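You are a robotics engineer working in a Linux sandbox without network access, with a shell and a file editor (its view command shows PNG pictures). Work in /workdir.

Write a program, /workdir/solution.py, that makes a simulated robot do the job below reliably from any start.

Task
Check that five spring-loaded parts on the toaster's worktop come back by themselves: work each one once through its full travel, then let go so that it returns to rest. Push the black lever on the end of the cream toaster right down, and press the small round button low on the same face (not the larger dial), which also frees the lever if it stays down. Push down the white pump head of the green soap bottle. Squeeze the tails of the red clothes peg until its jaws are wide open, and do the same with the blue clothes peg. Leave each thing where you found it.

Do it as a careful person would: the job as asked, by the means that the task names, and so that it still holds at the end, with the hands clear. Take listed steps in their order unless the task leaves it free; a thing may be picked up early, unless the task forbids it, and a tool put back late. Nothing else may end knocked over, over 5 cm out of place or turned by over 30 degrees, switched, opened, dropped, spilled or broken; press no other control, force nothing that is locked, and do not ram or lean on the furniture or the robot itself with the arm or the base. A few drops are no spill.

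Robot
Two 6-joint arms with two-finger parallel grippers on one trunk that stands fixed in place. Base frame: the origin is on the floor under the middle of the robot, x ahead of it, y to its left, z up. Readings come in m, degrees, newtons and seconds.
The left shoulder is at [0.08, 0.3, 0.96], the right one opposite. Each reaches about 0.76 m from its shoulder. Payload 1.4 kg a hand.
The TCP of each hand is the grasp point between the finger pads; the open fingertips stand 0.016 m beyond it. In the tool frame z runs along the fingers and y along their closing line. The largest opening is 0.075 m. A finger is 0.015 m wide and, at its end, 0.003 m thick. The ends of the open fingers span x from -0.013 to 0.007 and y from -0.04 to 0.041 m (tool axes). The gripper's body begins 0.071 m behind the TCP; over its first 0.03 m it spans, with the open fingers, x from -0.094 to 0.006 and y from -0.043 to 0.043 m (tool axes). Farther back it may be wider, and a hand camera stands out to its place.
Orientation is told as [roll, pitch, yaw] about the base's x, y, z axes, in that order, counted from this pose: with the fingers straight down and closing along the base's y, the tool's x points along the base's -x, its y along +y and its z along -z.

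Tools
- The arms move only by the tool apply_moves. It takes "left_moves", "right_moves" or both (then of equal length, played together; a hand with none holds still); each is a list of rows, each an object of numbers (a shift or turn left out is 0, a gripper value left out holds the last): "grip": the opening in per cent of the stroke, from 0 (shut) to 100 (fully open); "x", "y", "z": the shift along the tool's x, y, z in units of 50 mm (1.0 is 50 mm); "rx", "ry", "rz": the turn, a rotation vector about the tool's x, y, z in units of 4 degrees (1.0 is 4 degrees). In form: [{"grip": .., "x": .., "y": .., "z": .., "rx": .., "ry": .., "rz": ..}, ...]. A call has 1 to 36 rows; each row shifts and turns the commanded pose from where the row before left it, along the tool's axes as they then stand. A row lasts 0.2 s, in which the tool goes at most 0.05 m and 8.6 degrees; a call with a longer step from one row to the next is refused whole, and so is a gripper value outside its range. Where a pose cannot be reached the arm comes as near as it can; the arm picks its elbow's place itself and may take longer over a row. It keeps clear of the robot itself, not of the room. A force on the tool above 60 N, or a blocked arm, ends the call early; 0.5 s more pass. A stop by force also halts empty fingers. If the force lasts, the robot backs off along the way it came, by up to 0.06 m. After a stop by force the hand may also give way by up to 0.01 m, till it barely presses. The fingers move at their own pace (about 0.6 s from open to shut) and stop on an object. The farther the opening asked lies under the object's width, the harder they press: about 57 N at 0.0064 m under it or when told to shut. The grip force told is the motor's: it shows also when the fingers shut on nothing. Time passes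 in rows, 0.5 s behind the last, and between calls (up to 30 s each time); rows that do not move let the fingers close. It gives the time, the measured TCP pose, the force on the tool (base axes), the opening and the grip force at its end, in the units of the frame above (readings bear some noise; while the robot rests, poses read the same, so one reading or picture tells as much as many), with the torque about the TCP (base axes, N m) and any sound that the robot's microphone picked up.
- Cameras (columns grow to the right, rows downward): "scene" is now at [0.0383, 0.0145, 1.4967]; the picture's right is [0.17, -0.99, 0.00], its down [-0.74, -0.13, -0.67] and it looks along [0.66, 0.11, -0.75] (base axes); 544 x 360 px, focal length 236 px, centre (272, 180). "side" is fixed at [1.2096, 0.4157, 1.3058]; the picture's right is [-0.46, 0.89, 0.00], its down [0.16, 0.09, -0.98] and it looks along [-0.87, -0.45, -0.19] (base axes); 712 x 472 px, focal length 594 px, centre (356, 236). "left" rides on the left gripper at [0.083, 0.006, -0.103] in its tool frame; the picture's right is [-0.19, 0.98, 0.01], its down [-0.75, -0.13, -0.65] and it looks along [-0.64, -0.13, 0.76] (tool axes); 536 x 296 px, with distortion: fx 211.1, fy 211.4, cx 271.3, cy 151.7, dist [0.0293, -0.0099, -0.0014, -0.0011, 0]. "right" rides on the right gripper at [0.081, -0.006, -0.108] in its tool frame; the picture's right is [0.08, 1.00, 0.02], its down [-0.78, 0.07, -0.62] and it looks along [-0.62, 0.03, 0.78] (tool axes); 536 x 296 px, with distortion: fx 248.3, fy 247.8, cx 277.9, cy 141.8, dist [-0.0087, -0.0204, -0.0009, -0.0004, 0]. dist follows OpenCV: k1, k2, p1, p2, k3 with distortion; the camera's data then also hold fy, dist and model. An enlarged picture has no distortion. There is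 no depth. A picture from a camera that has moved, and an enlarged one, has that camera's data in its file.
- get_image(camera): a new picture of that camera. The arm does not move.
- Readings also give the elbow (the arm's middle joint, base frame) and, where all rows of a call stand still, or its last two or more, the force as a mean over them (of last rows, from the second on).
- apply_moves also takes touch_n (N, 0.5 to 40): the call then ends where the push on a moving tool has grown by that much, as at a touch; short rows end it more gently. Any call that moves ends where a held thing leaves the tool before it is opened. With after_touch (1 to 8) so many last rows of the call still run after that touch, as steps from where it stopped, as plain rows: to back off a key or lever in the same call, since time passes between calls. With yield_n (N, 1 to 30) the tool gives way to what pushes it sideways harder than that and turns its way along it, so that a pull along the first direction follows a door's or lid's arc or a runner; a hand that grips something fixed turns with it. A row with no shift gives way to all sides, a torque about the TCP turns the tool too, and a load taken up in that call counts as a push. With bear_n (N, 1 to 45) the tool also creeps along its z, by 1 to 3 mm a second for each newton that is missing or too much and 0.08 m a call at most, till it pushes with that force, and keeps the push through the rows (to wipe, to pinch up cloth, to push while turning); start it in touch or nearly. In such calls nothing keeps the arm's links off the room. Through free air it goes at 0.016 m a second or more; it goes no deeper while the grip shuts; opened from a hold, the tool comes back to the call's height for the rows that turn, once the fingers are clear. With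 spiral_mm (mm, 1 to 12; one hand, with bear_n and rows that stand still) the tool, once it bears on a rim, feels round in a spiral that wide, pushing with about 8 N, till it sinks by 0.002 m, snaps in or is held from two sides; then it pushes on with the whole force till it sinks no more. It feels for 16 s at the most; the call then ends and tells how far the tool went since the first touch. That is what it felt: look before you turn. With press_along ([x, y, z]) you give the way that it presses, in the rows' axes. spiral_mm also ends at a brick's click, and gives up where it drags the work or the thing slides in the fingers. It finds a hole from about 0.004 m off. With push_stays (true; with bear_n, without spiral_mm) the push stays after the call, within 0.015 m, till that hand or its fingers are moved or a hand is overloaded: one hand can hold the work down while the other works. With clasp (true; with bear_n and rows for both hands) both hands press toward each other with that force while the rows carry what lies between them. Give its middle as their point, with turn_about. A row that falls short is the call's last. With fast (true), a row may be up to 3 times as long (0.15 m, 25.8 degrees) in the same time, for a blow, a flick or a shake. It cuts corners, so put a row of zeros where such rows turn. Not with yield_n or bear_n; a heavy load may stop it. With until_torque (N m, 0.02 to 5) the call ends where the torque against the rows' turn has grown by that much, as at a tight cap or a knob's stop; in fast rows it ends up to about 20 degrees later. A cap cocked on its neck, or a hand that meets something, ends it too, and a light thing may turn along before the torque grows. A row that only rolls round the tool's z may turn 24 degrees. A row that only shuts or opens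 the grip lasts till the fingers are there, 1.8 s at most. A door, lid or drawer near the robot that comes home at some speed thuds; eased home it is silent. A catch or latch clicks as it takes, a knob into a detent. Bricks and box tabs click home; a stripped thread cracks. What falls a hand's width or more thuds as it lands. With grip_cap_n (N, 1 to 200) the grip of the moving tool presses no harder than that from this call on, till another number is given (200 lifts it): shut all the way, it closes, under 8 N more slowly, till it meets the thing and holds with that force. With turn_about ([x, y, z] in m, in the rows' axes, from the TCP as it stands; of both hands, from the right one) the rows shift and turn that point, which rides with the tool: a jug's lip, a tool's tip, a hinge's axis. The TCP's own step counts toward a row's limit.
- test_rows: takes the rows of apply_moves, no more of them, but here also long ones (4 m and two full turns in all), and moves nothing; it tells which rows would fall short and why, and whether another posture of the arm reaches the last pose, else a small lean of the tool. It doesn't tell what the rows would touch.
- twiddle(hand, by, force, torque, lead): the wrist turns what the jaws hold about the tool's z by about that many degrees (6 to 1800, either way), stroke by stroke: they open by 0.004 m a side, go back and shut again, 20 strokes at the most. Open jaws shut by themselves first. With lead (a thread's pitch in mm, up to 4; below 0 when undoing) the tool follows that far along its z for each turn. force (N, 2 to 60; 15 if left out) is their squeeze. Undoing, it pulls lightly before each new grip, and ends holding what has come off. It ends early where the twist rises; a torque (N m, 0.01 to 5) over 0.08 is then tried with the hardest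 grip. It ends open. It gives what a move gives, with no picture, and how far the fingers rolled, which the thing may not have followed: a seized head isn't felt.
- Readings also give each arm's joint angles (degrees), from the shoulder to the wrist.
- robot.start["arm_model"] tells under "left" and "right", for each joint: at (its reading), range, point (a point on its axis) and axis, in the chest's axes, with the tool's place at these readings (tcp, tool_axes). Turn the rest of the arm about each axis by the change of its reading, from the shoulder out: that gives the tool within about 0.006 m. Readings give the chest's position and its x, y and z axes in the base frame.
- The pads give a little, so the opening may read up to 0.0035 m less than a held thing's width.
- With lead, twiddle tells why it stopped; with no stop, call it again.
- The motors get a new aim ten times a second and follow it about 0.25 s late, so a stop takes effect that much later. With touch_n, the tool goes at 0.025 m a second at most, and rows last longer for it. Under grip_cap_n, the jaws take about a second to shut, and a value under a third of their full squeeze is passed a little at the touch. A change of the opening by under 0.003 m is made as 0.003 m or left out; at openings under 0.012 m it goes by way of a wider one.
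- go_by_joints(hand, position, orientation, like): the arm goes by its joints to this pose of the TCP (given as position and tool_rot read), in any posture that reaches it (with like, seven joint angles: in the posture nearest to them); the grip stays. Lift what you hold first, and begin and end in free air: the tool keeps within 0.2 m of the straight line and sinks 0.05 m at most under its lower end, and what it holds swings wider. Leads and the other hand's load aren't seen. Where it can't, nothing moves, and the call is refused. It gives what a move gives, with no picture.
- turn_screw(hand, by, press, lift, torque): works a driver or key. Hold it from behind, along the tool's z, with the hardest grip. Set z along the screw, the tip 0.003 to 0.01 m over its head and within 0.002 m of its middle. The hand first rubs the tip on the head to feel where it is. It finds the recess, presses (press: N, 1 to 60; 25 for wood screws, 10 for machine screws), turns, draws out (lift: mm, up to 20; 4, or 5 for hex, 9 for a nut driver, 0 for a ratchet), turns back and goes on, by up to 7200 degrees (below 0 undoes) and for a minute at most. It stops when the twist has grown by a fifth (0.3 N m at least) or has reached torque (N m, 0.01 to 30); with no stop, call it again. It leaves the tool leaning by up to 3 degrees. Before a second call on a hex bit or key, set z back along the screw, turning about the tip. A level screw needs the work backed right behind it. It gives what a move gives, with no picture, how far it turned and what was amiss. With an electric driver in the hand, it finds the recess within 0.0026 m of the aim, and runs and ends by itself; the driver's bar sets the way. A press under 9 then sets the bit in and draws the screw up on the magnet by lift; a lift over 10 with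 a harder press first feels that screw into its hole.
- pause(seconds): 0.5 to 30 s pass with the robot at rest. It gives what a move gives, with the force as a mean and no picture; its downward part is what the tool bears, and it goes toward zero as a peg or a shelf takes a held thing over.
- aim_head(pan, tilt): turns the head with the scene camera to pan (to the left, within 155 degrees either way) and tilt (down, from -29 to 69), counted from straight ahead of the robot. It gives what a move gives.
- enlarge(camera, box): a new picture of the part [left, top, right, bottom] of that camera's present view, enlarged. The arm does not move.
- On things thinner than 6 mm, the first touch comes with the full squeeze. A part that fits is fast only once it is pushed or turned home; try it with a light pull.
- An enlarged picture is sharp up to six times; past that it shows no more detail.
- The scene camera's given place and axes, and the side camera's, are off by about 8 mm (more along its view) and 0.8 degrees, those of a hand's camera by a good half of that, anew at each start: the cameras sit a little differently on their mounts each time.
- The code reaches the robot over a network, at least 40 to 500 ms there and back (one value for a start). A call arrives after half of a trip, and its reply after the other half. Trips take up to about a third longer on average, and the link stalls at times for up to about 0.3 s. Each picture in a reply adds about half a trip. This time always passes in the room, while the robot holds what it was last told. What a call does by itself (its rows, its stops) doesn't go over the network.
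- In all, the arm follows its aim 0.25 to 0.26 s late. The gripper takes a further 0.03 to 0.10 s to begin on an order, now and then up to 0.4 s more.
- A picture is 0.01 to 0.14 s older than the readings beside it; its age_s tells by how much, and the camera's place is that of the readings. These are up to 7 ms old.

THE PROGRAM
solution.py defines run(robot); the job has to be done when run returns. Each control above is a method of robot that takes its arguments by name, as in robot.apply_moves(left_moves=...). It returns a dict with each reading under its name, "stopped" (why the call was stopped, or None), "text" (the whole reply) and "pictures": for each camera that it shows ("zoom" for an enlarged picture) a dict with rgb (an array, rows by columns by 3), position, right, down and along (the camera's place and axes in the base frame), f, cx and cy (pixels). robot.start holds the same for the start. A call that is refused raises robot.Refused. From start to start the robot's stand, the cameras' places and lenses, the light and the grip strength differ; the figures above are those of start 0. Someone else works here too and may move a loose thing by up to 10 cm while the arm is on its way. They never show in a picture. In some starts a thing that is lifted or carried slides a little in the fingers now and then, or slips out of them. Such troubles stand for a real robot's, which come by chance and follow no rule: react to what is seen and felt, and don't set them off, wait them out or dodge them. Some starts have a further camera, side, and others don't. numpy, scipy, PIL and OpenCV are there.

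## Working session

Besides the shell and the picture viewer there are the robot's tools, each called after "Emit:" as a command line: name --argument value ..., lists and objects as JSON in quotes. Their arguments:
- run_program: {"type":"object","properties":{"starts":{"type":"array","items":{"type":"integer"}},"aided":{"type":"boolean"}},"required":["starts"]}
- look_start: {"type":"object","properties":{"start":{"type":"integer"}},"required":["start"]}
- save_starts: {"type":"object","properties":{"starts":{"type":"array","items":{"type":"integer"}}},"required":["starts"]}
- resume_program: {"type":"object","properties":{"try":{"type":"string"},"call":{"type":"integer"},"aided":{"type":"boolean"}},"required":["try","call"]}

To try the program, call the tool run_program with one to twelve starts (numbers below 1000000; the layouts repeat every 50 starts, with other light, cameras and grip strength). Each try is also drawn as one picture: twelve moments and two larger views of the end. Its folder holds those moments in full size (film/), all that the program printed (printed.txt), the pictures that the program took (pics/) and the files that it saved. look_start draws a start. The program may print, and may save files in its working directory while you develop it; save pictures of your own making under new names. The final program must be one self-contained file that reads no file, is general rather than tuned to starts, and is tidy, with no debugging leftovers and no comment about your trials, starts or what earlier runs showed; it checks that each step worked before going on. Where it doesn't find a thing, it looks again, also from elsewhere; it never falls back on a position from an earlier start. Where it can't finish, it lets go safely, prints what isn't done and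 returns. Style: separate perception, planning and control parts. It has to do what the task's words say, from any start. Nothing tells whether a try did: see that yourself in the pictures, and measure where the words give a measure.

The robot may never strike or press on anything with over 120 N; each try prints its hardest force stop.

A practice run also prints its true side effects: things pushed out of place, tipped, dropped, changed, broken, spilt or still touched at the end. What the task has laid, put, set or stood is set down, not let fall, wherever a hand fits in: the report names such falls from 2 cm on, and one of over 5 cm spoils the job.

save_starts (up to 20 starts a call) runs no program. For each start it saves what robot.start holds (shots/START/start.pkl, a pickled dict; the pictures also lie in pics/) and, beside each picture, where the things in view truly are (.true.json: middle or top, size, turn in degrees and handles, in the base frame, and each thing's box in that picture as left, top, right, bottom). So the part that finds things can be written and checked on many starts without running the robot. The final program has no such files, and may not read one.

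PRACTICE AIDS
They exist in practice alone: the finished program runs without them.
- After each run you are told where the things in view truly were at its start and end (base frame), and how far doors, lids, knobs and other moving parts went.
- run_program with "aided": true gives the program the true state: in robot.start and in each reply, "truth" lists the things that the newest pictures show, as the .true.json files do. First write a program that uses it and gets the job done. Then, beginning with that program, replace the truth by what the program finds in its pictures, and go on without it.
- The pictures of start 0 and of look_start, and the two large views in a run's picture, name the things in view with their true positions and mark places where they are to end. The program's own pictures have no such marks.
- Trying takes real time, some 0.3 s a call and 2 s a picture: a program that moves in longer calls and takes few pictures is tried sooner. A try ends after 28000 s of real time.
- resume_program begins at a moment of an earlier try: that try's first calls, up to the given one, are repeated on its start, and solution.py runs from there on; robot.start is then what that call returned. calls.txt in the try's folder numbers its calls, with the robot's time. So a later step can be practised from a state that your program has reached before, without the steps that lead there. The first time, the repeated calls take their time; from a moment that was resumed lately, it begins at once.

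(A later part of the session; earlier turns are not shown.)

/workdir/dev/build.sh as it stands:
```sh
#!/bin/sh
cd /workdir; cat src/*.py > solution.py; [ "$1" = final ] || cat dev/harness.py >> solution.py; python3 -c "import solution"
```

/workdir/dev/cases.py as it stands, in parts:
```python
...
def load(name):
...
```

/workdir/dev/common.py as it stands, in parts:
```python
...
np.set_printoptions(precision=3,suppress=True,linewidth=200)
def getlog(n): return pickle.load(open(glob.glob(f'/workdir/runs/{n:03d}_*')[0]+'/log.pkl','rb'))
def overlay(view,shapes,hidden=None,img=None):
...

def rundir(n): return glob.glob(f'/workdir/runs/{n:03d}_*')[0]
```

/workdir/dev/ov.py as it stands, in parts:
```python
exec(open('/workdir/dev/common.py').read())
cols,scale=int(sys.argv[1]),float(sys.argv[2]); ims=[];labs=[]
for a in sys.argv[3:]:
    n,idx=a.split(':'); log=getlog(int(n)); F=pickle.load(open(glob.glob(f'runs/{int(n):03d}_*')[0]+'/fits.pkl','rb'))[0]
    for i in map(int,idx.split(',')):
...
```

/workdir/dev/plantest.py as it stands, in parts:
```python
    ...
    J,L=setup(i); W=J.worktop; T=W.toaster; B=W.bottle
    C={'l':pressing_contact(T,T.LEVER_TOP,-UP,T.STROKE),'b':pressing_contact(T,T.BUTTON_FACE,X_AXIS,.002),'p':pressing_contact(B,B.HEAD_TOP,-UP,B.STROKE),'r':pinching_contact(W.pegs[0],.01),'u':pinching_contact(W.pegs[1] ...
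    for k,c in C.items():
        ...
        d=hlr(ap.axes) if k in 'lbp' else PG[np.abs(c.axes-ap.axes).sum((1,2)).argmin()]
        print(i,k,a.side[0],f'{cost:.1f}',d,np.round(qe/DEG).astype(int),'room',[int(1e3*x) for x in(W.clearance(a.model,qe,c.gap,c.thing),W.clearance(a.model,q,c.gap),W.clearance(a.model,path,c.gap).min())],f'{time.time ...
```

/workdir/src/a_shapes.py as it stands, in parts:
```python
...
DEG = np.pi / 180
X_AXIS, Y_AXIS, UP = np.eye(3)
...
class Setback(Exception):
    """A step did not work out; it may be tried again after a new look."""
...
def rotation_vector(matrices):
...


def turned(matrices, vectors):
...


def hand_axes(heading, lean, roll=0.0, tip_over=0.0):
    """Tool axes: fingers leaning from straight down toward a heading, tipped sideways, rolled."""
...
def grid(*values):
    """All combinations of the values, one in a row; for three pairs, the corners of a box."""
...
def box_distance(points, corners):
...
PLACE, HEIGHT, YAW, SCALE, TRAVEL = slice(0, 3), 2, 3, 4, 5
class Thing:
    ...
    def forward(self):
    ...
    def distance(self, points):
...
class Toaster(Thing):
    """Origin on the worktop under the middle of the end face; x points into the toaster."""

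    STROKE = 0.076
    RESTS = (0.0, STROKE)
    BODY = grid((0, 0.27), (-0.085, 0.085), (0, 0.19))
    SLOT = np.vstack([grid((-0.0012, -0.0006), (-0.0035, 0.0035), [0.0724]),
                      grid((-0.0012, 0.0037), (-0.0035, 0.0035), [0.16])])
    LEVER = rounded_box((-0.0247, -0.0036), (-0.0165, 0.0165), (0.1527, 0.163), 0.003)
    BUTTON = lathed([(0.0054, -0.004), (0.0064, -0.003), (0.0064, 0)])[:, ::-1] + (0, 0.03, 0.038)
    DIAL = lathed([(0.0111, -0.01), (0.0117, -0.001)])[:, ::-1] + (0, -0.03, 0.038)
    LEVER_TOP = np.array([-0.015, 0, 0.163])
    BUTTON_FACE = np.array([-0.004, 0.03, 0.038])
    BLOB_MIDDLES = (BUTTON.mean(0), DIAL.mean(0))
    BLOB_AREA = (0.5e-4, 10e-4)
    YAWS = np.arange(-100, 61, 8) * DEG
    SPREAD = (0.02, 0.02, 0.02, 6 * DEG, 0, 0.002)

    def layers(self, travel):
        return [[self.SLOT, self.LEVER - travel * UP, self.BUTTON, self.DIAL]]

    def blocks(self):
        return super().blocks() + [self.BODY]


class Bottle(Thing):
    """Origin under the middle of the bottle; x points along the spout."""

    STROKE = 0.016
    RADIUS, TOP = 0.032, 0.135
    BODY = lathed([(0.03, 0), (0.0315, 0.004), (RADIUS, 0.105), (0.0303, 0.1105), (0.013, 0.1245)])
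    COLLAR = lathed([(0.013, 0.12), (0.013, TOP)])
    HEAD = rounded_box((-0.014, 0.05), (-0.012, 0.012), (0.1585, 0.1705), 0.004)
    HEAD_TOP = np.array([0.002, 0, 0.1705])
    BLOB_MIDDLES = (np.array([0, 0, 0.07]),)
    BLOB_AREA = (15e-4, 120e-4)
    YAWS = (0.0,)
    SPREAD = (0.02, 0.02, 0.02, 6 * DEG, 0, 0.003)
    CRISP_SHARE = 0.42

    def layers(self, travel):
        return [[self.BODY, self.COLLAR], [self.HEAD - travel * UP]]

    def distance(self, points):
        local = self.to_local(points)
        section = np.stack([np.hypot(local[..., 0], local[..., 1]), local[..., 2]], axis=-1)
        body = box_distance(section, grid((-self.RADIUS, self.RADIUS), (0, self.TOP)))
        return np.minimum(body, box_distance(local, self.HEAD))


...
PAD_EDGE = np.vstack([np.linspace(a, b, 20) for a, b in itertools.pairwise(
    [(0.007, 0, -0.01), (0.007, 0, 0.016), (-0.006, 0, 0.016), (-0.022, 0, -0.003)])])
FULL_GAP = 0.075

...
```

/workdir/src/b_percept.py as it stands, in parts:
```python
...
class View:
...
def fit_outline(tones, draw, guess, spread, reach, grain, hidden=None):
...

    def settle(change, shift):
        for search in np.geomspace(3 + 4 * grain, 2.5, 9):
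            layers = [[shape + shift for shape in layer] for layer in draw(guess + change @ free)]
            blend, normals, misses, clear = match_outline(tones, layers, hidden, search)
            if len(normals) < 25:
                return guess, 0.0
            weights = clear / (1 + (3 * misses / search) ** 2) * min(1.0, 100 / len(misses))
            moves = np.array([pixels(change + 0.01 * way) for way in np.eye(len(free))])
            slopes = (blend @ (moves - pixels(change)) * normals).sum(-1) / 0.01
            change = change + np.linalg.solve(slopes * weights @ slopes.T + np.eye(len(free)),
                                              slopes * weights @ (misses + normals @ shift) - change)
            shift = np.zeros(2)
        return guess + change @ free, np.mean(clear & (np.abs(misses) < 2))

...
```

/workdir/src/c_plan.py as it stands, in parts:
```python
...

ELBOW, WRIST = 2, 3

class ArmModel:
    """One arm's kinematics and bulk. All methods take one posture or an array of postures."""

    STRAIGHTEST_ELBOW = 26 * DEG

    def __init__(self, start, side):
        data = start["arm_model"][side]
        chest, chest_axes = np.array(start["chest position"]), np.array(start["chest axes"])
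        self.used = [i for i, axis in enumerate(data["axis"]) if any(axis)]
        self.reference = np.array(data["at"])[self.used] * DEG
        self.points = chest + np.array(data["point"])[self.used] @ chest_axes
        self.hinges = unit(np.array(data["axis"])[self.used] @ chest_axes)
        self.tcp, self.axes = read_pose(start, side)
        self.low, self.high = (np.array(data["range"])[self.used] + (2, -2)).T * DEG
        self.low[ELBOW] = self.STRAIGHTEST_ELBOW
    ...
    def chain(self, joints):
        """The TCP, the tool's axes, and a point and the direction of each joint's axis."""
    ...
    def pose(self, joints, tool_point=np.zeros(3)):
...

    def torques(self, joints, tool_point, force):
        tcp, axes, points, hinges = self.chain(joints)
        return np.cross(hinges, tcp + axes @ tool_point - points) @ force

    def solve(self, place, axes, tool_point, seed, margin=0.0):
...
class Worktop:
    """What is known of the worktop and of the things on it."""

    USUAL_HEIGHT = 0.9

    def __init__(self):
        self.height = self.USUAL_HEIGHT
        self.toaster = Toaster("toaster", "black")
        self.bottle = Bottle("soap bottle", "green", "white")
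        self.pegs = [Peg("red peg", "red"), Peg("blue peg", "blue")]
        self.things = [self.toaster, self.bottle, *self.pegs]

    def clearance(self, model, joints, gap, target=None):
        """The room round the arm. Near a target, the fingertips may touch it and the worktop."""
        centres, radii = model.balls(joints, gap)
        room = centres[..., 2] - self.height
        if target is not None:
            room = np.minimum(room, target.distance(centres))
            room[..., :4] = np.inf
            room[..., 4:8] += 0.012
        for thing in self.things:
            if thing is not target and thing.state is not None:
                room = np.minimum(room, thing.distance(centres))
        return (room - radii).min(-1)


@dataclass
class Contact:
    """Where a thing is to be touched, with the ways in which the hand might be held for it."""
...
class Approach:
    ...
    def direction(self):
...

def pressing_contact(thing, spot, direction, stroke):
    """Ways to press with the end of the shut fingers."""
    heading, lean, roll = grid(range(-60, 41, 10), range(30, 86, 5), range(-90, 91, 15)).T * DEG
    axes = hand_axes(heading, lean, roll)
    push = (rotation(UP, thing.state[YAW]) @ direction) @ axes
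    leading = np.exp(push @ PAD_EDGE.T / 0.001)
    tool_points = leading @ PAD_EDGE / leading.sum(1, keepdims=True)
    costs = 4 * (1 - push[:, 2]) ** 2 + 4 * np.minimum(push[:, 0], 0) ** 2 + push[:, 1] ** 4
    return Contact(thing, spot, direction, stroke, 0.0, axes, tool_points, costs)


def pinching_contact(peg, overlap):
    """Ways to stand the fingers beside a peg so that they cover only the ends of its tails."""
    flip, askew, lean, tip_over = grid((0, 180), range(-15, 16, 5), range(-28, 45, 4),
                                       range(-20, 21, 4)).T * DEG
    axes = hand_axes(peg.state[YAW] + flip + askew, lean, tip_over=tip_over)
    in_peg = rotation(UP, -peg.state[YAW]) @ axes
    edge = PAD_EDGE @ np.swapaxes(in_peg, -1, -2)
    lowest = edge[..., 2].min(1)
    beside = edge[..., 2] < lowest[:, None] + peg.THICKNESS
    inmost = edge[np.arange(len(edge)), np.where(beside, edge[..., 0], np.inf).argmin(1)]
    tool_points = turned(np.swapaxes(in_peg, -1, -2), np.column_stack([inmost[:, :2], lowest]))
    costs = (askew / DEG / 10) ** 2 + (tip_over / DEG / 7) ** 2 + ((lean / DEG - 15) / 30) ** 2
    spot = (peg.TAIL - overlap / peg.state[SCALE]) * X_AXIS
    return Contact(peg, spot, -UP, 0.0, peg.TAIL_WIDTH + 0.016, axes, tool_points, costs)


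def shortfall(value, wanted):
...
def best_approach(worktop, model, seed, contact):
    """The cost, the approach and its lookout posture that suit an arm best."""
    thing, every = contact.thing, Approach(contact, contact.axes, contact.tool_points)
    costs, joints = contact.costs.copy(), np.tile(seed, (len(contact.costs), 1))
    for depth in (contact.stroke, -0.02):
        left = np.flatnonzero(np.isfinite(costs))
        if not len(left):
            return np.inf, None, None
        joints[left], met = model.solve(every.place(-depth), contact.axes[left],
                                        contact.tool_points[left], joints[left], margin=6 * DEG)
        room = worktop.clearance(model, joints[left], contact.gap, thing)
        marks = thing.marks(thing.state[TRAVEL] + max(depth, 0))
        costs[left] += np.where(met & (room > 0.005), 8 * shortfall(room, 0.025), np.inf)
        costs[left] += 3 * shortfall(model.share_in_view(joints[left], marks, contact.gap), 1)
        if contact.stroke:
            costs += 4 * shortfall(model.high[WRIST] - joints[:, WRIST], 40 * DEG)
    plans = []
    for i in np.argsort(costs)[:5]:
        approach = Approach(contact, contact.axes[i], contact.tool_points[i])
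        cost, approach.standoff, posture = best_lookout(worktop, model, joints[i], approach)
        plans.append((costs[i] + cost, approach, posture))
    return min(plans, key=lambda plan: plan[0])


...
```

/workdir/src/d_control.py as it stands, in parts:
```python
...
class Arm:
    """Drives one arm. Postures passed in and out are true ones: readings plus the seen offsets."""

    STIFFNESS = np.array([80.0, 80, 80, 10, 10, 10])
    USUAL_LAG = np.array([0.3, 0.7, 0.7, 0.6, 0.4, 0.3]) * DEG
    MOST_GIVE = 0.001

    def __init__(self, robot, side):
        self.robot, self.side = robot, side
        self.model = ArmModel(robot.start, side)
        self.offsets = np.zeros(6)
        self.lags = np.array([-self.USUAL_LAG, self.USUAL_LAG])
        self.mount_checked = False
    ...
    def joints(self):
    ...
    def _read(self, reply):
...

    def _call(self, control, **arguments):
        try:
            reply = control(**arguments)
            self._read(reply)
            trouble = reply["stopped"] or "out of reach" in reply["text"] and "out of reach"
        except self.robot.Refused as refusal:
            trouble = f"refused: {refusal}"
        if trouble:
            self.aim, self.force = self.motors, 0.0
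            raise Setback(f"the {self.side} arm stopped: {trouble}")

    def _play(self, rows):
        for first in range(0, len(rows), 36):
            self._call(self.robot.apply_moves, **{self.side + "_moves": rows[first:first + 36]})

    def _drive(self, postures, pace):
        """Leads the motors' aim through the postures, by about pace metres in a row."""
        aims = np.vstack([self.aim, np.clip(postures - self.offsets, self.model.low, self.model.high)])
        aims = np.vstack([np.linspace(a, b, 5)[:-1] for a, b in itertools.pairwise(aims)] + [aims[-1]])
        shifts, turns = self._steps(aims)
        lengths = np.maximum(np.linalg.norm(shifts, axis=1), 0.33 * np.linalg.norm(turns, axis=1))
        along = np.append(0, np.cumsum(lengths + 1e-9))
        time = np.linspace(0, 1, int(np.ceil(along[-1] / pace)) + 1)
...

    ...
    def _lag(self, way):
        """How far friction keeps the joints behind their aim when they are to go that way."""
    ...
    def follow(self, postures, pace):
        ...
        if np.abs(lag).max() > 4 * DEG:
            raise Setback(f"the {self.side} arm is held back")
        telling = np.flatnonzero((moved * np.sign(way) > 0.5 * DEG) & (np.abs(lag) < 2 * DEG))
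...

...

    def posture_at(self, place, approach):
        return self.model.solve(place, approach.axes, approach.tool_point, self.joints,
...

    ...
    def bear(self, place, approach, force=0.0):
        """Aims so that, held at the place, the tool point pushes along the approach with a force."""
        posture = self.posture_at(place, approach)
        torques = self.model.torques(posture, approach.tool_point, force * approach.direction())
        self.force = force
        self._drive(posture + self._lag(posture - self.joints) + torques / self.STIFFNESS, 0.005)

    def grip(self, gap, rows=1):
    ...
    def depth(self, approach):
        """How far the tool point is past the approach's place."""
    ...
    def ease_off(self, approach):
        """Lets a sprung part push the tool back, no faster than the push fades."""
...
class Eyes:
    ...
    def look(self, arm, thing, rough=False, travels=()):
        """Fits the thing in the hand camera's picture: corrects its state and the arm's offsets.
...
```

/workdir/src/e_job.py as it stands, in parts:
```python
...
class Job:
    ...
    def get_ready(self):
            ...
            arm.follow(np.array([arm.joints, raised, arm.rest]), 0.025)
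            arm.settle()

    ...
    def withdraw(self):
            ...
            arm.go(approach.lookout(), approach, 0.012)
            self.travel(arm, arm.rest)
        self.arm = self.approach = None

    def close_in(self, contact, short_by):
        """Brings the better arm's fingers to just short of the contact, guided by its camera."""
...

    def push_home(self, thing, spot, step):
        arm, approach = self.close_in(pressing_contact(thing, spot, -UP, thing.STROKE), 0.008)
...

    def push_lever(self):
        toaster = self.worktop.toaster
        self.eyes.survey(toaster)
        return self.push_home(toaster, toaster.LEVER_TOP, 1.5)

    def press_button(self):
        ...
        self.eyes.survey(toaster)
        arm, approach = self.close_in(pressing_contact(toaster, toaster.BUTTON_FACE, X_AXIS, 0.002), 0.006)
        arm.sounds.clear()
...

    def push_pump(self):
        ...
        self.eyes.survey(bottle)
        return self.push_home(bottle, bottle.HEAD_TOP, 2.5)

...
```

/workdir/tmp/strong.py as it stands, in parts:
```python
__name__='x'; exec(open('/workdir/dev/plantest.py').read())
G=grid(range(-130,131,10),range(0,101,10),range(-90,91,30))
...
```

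View /workdir/tmp/a.png

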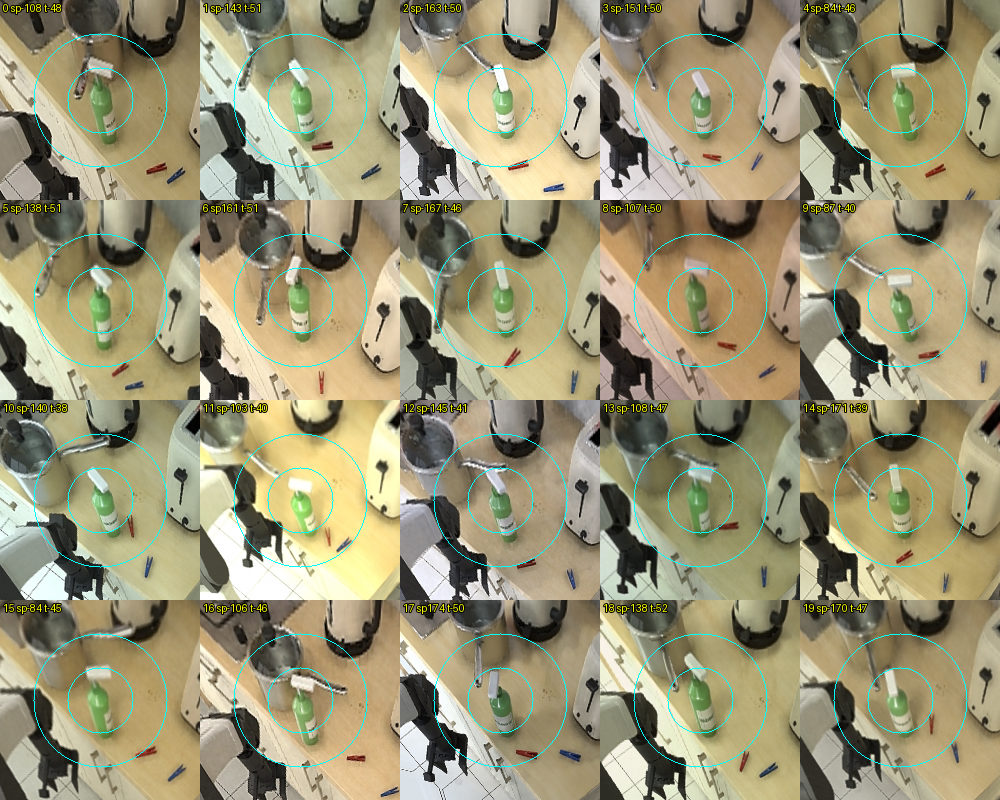

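```bash
cd /workdir && cp -r src src_v2 && python3 - <<'E'
import re
def sub(f,a,b,n=1):
    s=open(f).read(); assert s.count(a)>=1,(f,a); open(f,'w').write(s.replace(a,b) if n==0 else s.replace(a,b,n))
f='src/c_plan.py'
sub(f,"ELBOW, WRIST = 2, 3","ELBOW, WRIST, SWIVEL = 2, 3, 4")
sub(f,"""    STRAIGHTEST_ELBOW = 26 * DEG
""","""    STRAIGHTEST_ELBOW = 26 * DEG
    STIFFNESS = np.array([80.0, 80, 80, 10, 10, 10])
    MOST_LEAD, MOST_TWIST, MOST_FORCE = 21.5 * DEG, 38 * DEG, 48
""")
sub(f,'''    def torques(self, joints, tool_point, force):
        tcp, axes, points, hinges = self.chain(joints)
        return np.cross(hinges, tcp + axes @ tool_point - points) @ force
''','''    def lead(self, joints, tool_point, force):
        """The angles by which the joints' aim has to lead for the tool point to push with a force."""
        tcp, axes, points, hinges = self.chain(joints)
        point = tcp + turned(axes, tool_point)
        return np.cross(hinges, point[..., None, :] - points) @ force / self.STIFFNESS

    def strength(self, joints, tool_point, direction):
        """The most force along a direction that the soft joints bear in a posture."""
        leads = np.multiply.outer(np.arange(self.MOST_FORCE) + 1,
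                                  self.lead(joints, tool_point, direction))
        aims = joints + leads
        twists = rotation_vector(self.pose(aims)[1] @ np.swapaxes(self.pose(joints)[1], -1, -2))
        borne = (np.abs(leads) < self.MOST_LEAD) & (aims >= self.low) & (aims <= self.high)
        return (borne.all(-1) & (np.linalg.norm(twists, axis=-1) < self.MOST_TWIST)).sum(0)
''')
sub(f,'''    USUAL_HEIGHT = 0.9
''','''    USUAL_HEIGHT = 0.9
    COOKWARE = grid((-0.08, 0.5), (0.04, 0.5), (0, 0.095))    # room left to pans, from the bottle
''')
sub(f,'''        for thing in self.things:
            if thing is not target and thing.state is not None:
                room = np.minimum(room, thing.distance(centres))
''','''        for thing in self.things:
            if thing is not target and thing.state is not None:
                room = np.minimum(room, thing.distance(centres))
        if self.bottle.state is not None:
            room = np.minimum(room, box_distance(centres - self.bottle.state[PLACE], self.COOKWARE))
''')
s=open(f).read()
a=s.index('def pressing_contact'); b=s.index('def pinching_contact')
s=s[:a]+'''def leaning_contact(thing):
    """Ways to lay the shut fingers on a part. Level and swung aside, the wrist bears the most."""
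    heading, lean, roll = grid(range(-100, 101, 4), (74, 78, 82, 86, 90), (-90, 90)).T * DEG
    axes = hand_axes(heading, lean, roll)
    tool_points = FINGER_BACK - 2 * FINGER_BACK * Y_AXIS * (axes[:, 2, 1:2] > 0)
    costs = ((lean / DEG - 82) / 10) ** 2
    return Contact(thing, thing.SPOT, -UP, thing.STROKE, 0.0, axes, tool_points, costs)


def poking_contact(toaster):
    """Ways to press the button with the end of the shut fingers."""
    heading, lean, roll = grid(range(-60, 41, 10), range(30, 86, 5), range(-90, 91, 15)).T * DEG
    axes = hand_axes(heading, lean, roll)
    push = toaster.forward() @ axes
    leading = np.exp(push @ PAD_EDGE.T / 0.001)
    tool_points = leading @ PAD_EDGE / leading.sum(1, keepdims=True)
    costs = 4 * (1 - push[:, 2]) ** 2 + 4 * np.minimum(push[:, 0], 0) ** 2 + push[:, 1] ** 4
    return Contact(toaster, toaster.BUTTON_FACE, X_AXIS, 0.0, 0.0, axes, tool_points, costs)


'''+s[b:]
s=s.replace('''        if contact.stroke:
            costs += 4 * shortfall(model.high[WRIST] - joints[:, WRIST], 40 * DEG)
''','''        if contact.stroke:
            strength = model.strength(joints[left], contact.tool_points[left], every.direction())
            costs[left] += 0.4 * (model.MOST_FORCE - strength)
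            costs[left] += 6 * shortfall(np.sin(joints[left, SWIVEL]), 0.5)
''')
open(f,'w').write(s)
f='src/a_shapes.py'
sub(f,"LEVER_TOP = np.array([-0.015, 0, 0.163])","SPOT = np.array([-0.016, 0, 0.163])")
sub(f,"HEAD_TOP = np.array([0.002, 0, 0.1705])","SPOT = np.array([0.004, 0, 0.1705])")
sub(f,"FULL_GAP = 0.075","FINGER_BACK = np.array([-0.003, 0.0042, 0.007])\nFULL_GAP = 0.075")
f='src/d_control.py'
sub(f,"    STIFFNESS = np.array([80.0, 80, 80, 10, 10, 10])\n","")
sub(f,'''        torques = self.model.torques(posture, approach.tool_point, force * approach.direction())
        self.force = force
        self._drive(posture + self._lag(posture - self.joints) + torques / self.STIFFNESS, 0.005)
''','''        lead = self.model.lead(posture, approach.tool_point, force * approach.direction())
        self.force = force
        self._drive(posture + self._lag(posture - self.joints) + lead, 0.005)
''')
f='dev/plantest.py'
sub(f,"pressing_contact(T,T.LEVER_TOP,-UP,T.STROKE)","leaning_contact(T)")
sub(f,"pressing_contact(T,T.BUTTON_FACE,X_AXIS,.002)","poking_contact(T)")
sub(f,"pressing_contact(B,B.HEAD_TOP,-UP,B.STROKE)","leaning_contact(B)")
sub(f,"f'{time.time()-t0:.1f}s')","'S',a.model.strength(qe,ap.tool_point,ap.direction()),f'{time.time()-t0:.1f}s')")
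sub('dev/common.py',"def getlog(n): return pickle.load(open(glob.glob(f'/workdir/runs/{n:03d}_*')[0]+'/log.pkl','rb'))","def getlog(n): return pickle.load(open(rundir(n)+'/log.pkl','rb'))")
sub('dev/common.py',"def rundir(n): return glob.glob(f'/workdir/runs/{n:03d}_*')[0]","def rundir(n):\n    n,_,s=str(n).partition('s'); return glob.glob(f'/workdir/runs/{int(n):03d}_start{s or \"*\"}')[0]")
sub('dev/ov.py',"log=getlog(int(n)); F=pickle.load(open(glob.glob(f'runs/{int(n):03d}_*')[0]+'/fits.pkl','rb'))[0]","log=getlog(n); F=pickle.load(open(rundir(n)+'/fits.pkl','rb'))[0]")
open('dev/ed.py','w').write('''def sub(f,a,b):
    f='/workdir/src/'+{'a':'a_shapes','b':'b_percept','c':'c_plan','d':'d_control','e':'e_job'}[f]+'.py' if len(f)==1 else f
    s=open(f).read(); assert s.count(a)==1,(f,s.count(a),a); open(f,'w').write(s.replace(a,b))
def between(f,a,b,new):
    f='/workdir/src/'+{'a':'a_shapes','b':'b_percept','c':'c_plan','d':'d_control','e':'e_job'}[f]+'.py' if len(f)==1 else f
    s=open(f).read(); i=s.index(a); j=s.index(b,i+1) if b else len(s); open(f,'w').write(s[:i]+new+s[j:])
''')
E
python3 dev/plantest.py lp $(seq 0 19)
```

```text
0 l r 6.6 [-48  90 -90] [ 32  63  58 -31 170 -90] room [38, 48, 48] S 48 0.8s
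0 p l 15.6 [-64  90 -90] [ -2  63  44 -17  24  90] room [9, 56, 56] S 35 0.8s
1 l r 6.4 [-48  90 -90] [ 32  68  51 -28 170 -90] room [41, 72, 64] S 48 0.8s
1 p l 10.1 [-76  90 -90] [ -1  61  47 -19  13  90] room [10, 52, 52] S 45 0.7s
2 l r 4.4 [-36  86 -90] [ 39  38 100 -33 164 -76] room [45, 60, 49] S 47 0.8s
2 p l 8.5 [-84  90 -90] [  5  59  52 -21  11  90] room [10, 64, 64] S 48 0.8s
3 l r 3.8 [-40  86 -90] [ 37  36 100 -30 166 -74] room [34, 58, 57] S 48 0.8s
3 p l 7.6 [-88  86 -90] [ 9 45 66 -1 11 70] room [12, 56, 56] S 48 0.8s
4 l r 4.0 [-32  86 -90] [ 43  34 103 -32 164 -76] room [41, 61, 51] S 48 0.8s
4 p l 8.6 [-80  86 -90] [ 2 48 62 -1 13 72] room [10, 58, 58] S 46 0.8s
5 l r 5.9 [-44  90 -90] [ 33  60  63 -33 167 -90] room [43, 58, 58] S 47 0.8s
5 p l 21.1 [-60  86 -90] [ 7 60 42 -6 37 85] room [13, 52, 52] S 25 0.8s
6 l r 5.1 [-44  86 -90] [ 34  46  82 -20 167 -72] room [45, 60, 60] S 47 0.8s
6 p l 23.4 [-60  86 -90] [ 7 61 41 -6 37 85] room [8, 52, 52] S 26 0.7s
7 l r 4.3 [-40  86 -90] [ 35  39  98 -32 164 -76] room [45, 61, 53] S 47 0.8s
7 p l 8.5 [-84  90 -90] [  5  66  39 -15  11  90] room [10, 65, 65] S 48 0.7sTraceback (most recent call last):
  File "/workdir/dev/plantest.py", line 14, in <module>
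    C={'l':leaning_contact(T),'b':poking_contact(T),'p':leaning_contact(B),'r':pinching_contact(W.pegs[0],.01),'u':pinching_contact(W.pegs[1],.01)}
                                                                               ~~~~~~~~~~~~~~~~^^^^^^^^^^^^^^^
  File "solution.py", line 664, in pinching_contact
TypeError: 'NoneType' object is not subscriptable
```

```bash
cd /workdir && python3 - <<'E'
exec(open('dev/ed.py').read())
between('d',"    def _call(self","    def _play",'''    def _call(self, control, **arguments):
        """Makes a call that moves the arm; tells what went wrong in it, if anything."""
        try:
            reply = control(**arguments)
        except self.robot.Refused as refusal:
            return f"refused: {refusal}"
        self._read(reply)
        return reply["stopped"] or ("out of reach" if "out of reach" in reply["text"] else None)

''')
between('d',"    def _play","    def _drive",'''    def _play(self, rows):
        for first in range(0, len(rows), 36):
            moves = {self.side + "_moves": rows[first:first + 36]}
            trouble = self._call(self.robot.apply_moves, **moves)
            if trouble:
                self.settle(self.motors)
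                raise Setback(f"the {self.side} arm stopped: {trouble}")

''')
between('d',"    def settle","    def posture_at",'''    def settle(self, motors):
        """Has the robot itself set its aim to a posture close by, which clears any slip of it."""
        place, axes = self.model.pose(motors)
        angles = Rotation.from_matrix(axes @ FINGERS_DOWN).as_euler("xyz", degrees=True)
        like = np.zeros(7)
        like[self.model.used] = motors / DEG
        trouble = self._call(self.robot.go_by_joints, hand=self.side, position=place.tolist(),
                             orientation=angles.tolist(), like=like.tolist())
        self.aim, self.force = self.motors if trouble else motors, 0.0

''')
sub('d','''            raise Setback(f"the {self.side} arm is held back")''','''            self.settle(self.motors)
            raise Setback(f"the {self.side} arm is held back")''')
sub('e',"            arm.settle()","            arm.settle(arm.rest)")
between('e',"    def push_home","    def push_lever",'''    def push_home(self, thing):
        arm, approach = self.close_in(leaning_contact(thing), 0.008)
        unloaded = arm.offsets, thing.state
        try:
            arm.bear(approach.place(), approach)
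            force, seen = 0.0, 0.0
            while True:
                strength = arm.model.strength(arm.joints, approach.tool_point, approach.direction())
                if force >= strength:
                    raise Setback("it does not go right down")
                force = min(force + max(2.0, 0.12 * force), strength)
                arm.lean(approach, force)
                if arm.depth(approach) > min(thing.STROKE - 0.008, seen + 0.02):
                    likely = min(arm.depth(approach), thing.STROKE)
                    travel = self.eyes.look(arm, thing, travels=(likely, likely - 0.006))
                    before, seen = seen, arm.depth(approach)
                    if seen > thing.STROKE - 0.003 and seen - before < 0.0006:
                        return travel, seen, force
        finally:
            arm.ease_off(approach)
            arm.offsets, thing.state = unloaded

''')
sub('e',"self.push_home(toaster, toaster.LEVER_TOP, 1.5)","self.push_home(toaster)")
sub('e',"self.push_home(bottle, bottle.HEAD_TOP, 2.5)","self.push_home(bottle)")
sub('e',"pressing_contact(toaster, toaster.BUTTON_FACE, X_AXIS, 0.002)","poking_contact(toaster)")
sub('e',"            self.travel(arm, arm.rest)\n","            self.travel(arm, arm.rest + arm.offsets)\n            arm.settle(arm.rest)\n")
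sub('dev/plantest.py',"C={'l':leaning_contact(T),'b':poking_contact(T),'p':leaning_contact(B),'r':pinching_contact(W.pegs[0],.01),'u':pinching_contact(W.pegs[1],.01)}","C={'l':leaning_contact(T),'b':poking_contact(T),'p':leaning_contact(B)}|{k:pinching_contact(p,.01) for k,p in zip('ru',W.pegs) if p.state is not None}")
E
sh dev/build.sh
```

```text
(no output)
```

Emit:
run_program --starts '[5,9]' --aided true

```text
start 5: the program ran to its end; ended at 551 s after 347 calls; force stops 0; side effects: spilled 10 ml or g; picture: runs/012_start5/film.png
truly, at the start (base frame, m): toaster lever middle [0.703, -0.239, 1.045], slid to -0.0 (shut 0.0, open 0.076); toaster cancel button middle [0.661, -0.138, 0.956], slid to -0.0 (shut 0.0, open 0.002); washing-up liquid pump head middle [0.671, 0.048, 1.082], slid to -0.0 (shut 0.0, open 0.016); seventh clothes peg jaw middle [0.573, 0.001, 0.923], turned to -0.0 degrees (shut 0.0, open 16.0); ninth clothes peg jaw middle [0.513, -0.049, 0.923], turned to -0.0 degrees (shut 0.0, open 16.0); toaster browning dial middle [0.612, -0.172, 0.956], turned to 100.0 degrees (shut 0.0, open 250.0); clothes peg middle [0.521, -0.048, 0.923], turned 13.0 degrees; toaster middle [0.723, -0.264, 1.013], turned -141.0 degrees; clothes peg middle [0.581, 0.005, 0.923], turned 37.0 degrees; washing-up liquid pump middle [0.684, 0.06, 0.986], turned -48.0 degrees
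truly, at the end (base frame, m): toaster lever middle [0.704, -0.239, 1.045], slid to -0.0 (shut 0.0, open 0.076); toaster cancel button middle [0.661, -0.138, 0.956], slid to -0.0 (shut 0.0, open 0.002); washing-up liquid pump head middle [0.671, 0.049, 1.082], slid to -0.0 (shut 0.0, open 0.016); seventh clothes peg jaw middle [0.573, 0.001, 0.923], turned to -0.0 degrees (shut 0.0, open 16.0); ninth clothes peg jaw middle [0.521, -0.043, 0.923], turned to -0.0 degrees (shut 0.0, open 16.0); toaster browning dial middle [0.612, -0.172, 0.956], turned to 100.0 degrees (shut 0.0, open 250.0); clothes peg middle [0.53, -0.043, 0.923], turned 5.0 degrees; toaster middle [0.723, -0.264, 1.013], turned -141.0 degrees; hood isolator switch middle [0.724, -0.49, 1.214], turned to 0.0 degrees (shut 0.0, open 50.0); clothes peg middle [0.581, 0.005, 0.923], turned 37.0 degrees; washing-up liquid pump middle [0.685, 0.061, 0.986], turned -49.0 degrees; fridge isolator switch middle [0.756, -0.465, 1.214], turned to 0.0 degrees (shut 0.0, open 50.0)
truly, parts that move: toaster lever slides from 0 (shut) to 76 (open) mm: -0 at the start, -0 to 75.9 on the way, -0 at the end; toaster cancel button slides from 0 (shut) to 2 (open) mm: -0 at the start, -0 to 1.4 on the way, -0 at the end; washing-up liquid pump head slides from 0 (shut) to 16 (open) mm: -0 at the start, -0 to 16 on the way, -0 at the end; seventh clothes peg jaw turns from 0 (shut) to 16 (open) degrees: -0 at the start, -0 to -0 on the way, -0 at the end; ninth clothes peg jaw turns from 0 (shut) to 16 (open) degrees: -0 at the start, -0 to 13.3 on the way, -0 at the end; toaster browning dial turns from 0 (shut) to 250 (open) degrees: 100 at the start, 100 to 100 on the way, 100 at the end; hood isolator switch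 turns from 0 (shut) to 50 (open) degrees: 0 at the start, 0 to 0 on the way, 0 at the end; fridge isolator switch turns from 0 (shut) to 50 (open) degrees: 0 at the start, 0 to 0 on the way, 0 at the end

start 9: the program ran to its end; ended at 505 s after 326 calls; force stops 0; side effects: spilled 10 ml or g; picture: runs/012_start9/film.png
truly, at the start (base frame, m): toaster lever middle [0.68, -0.156, 1.035], slid to -0.0 (shut 0.0, open 0.076); washing-up liquid pump head middle [0.568, 0.156, 1.073], slid to -0.0 (shut 0.0, open 0.016); seventh clothes peg jaw middle [0.482, 0.106, 0.914], turned to -0.0 degrees (shut 0.0, open 16.0); ninth clothes peg jaw middle [0.424, -0.092, 0.914], turned to -0.0 degrees (shut 0.0, open 16.0); clothes peg middle [0.492, 0.106, 0.914], turned 9.0 degrees; clothes peg middle [0.426, -0.083, 0.914], turned 87.0 degrees; washing-up liquid pump middle [0.567, 0.174, 0.976], turned 3.0 degrees; toaster browning dial middle [0.577, -0.109, 0.947], turned to 100.0 degrees (shut 0.0, open 250.0); toaster middle [0.704, -0.176, 1.004], turned -130.0 degrees; saucepan middle [0.762, 0.372, 0.957], turned -124.0 degrees; baking cupboard right door middle [0.428, 0.084, 0.508], turned to 0.0 degrees (shut 0.0, open 100.0)
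truly, at the end (base frame, m): toaster lever middle [0.68, -0.156, 1.035], slid to -0.0 (shut 0.0, open 0.076); toaster cancel button middle [0.618, -0.065, 0.947], slid to -0.0 (shut 0.0, open 0.002); washing-up liquid pump head middle [0.557, 0.155, 1.073], slid to -0.0 (shut 0.0, open 0.016); seventh clothes peg jaw middle [0.491, 0.109, 0.914], turned to -0.0 degrees (shut 0.0, open 16.0); ninth clothes peg jaw middle [0.425, -0.091, 0.914], turned to -0.0 degrees (shut 0.0, open 16.0); washing-up liquid pump middle [0.556, 0.173, 0.976], turned 1.0 degrees; clothes peg middle [0.426, -0.082, 0.914], turned 88.0 degrees; clothes peg middle [0.5, 0.108, 0.914], turned -1.0 degrees; toaster browning dial middle [0.577, -0.109, 0.947], turned to 100.0 degrees (shut 0.0, open 250.0); toaster middle [0.704, -0.176, 1.004], turned -130.0 degrees
truly, parts that move: toaster lever slides from 0 (shut) to 76 (open) mm: -0 at the start, -0 to 76 on the way, -0 at the end; washing-up liquid pump head slides from 0 (shut) to 16 (open) mm: -0 at the start, -0 to 16 on the way, -0 at the end; seventh clothes peg jaw turns from 0 (shut) to 16 (open) degrees: -0 at the start, -0 to 16 on the way, -0 at the end; ninth clothes peg jaw turns from 0 (shut) to 16 (open) degrees: -0 at the start, -0 to 16 on the way, -0 at the end; toaster browning dial turns from 0 (shut) to 250 (open) degrees: 100 at the start, 100 to 100 on the way, 100 at the end; baking cupboard right door turns from 0 (shut) to 100 (open) degrees: 0 at the start, 0 to 0 on the way, 0 at the end; toaster cancel button slides from 0 (shut) to 2 (open) mm: -0 at the start, -0 to 2 on the way, -0 at the end; kettle switch turns from 0 (shut) to 14 (open) degrees: 0 at the start, 0 to 0 on the way, 0 at the end
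```

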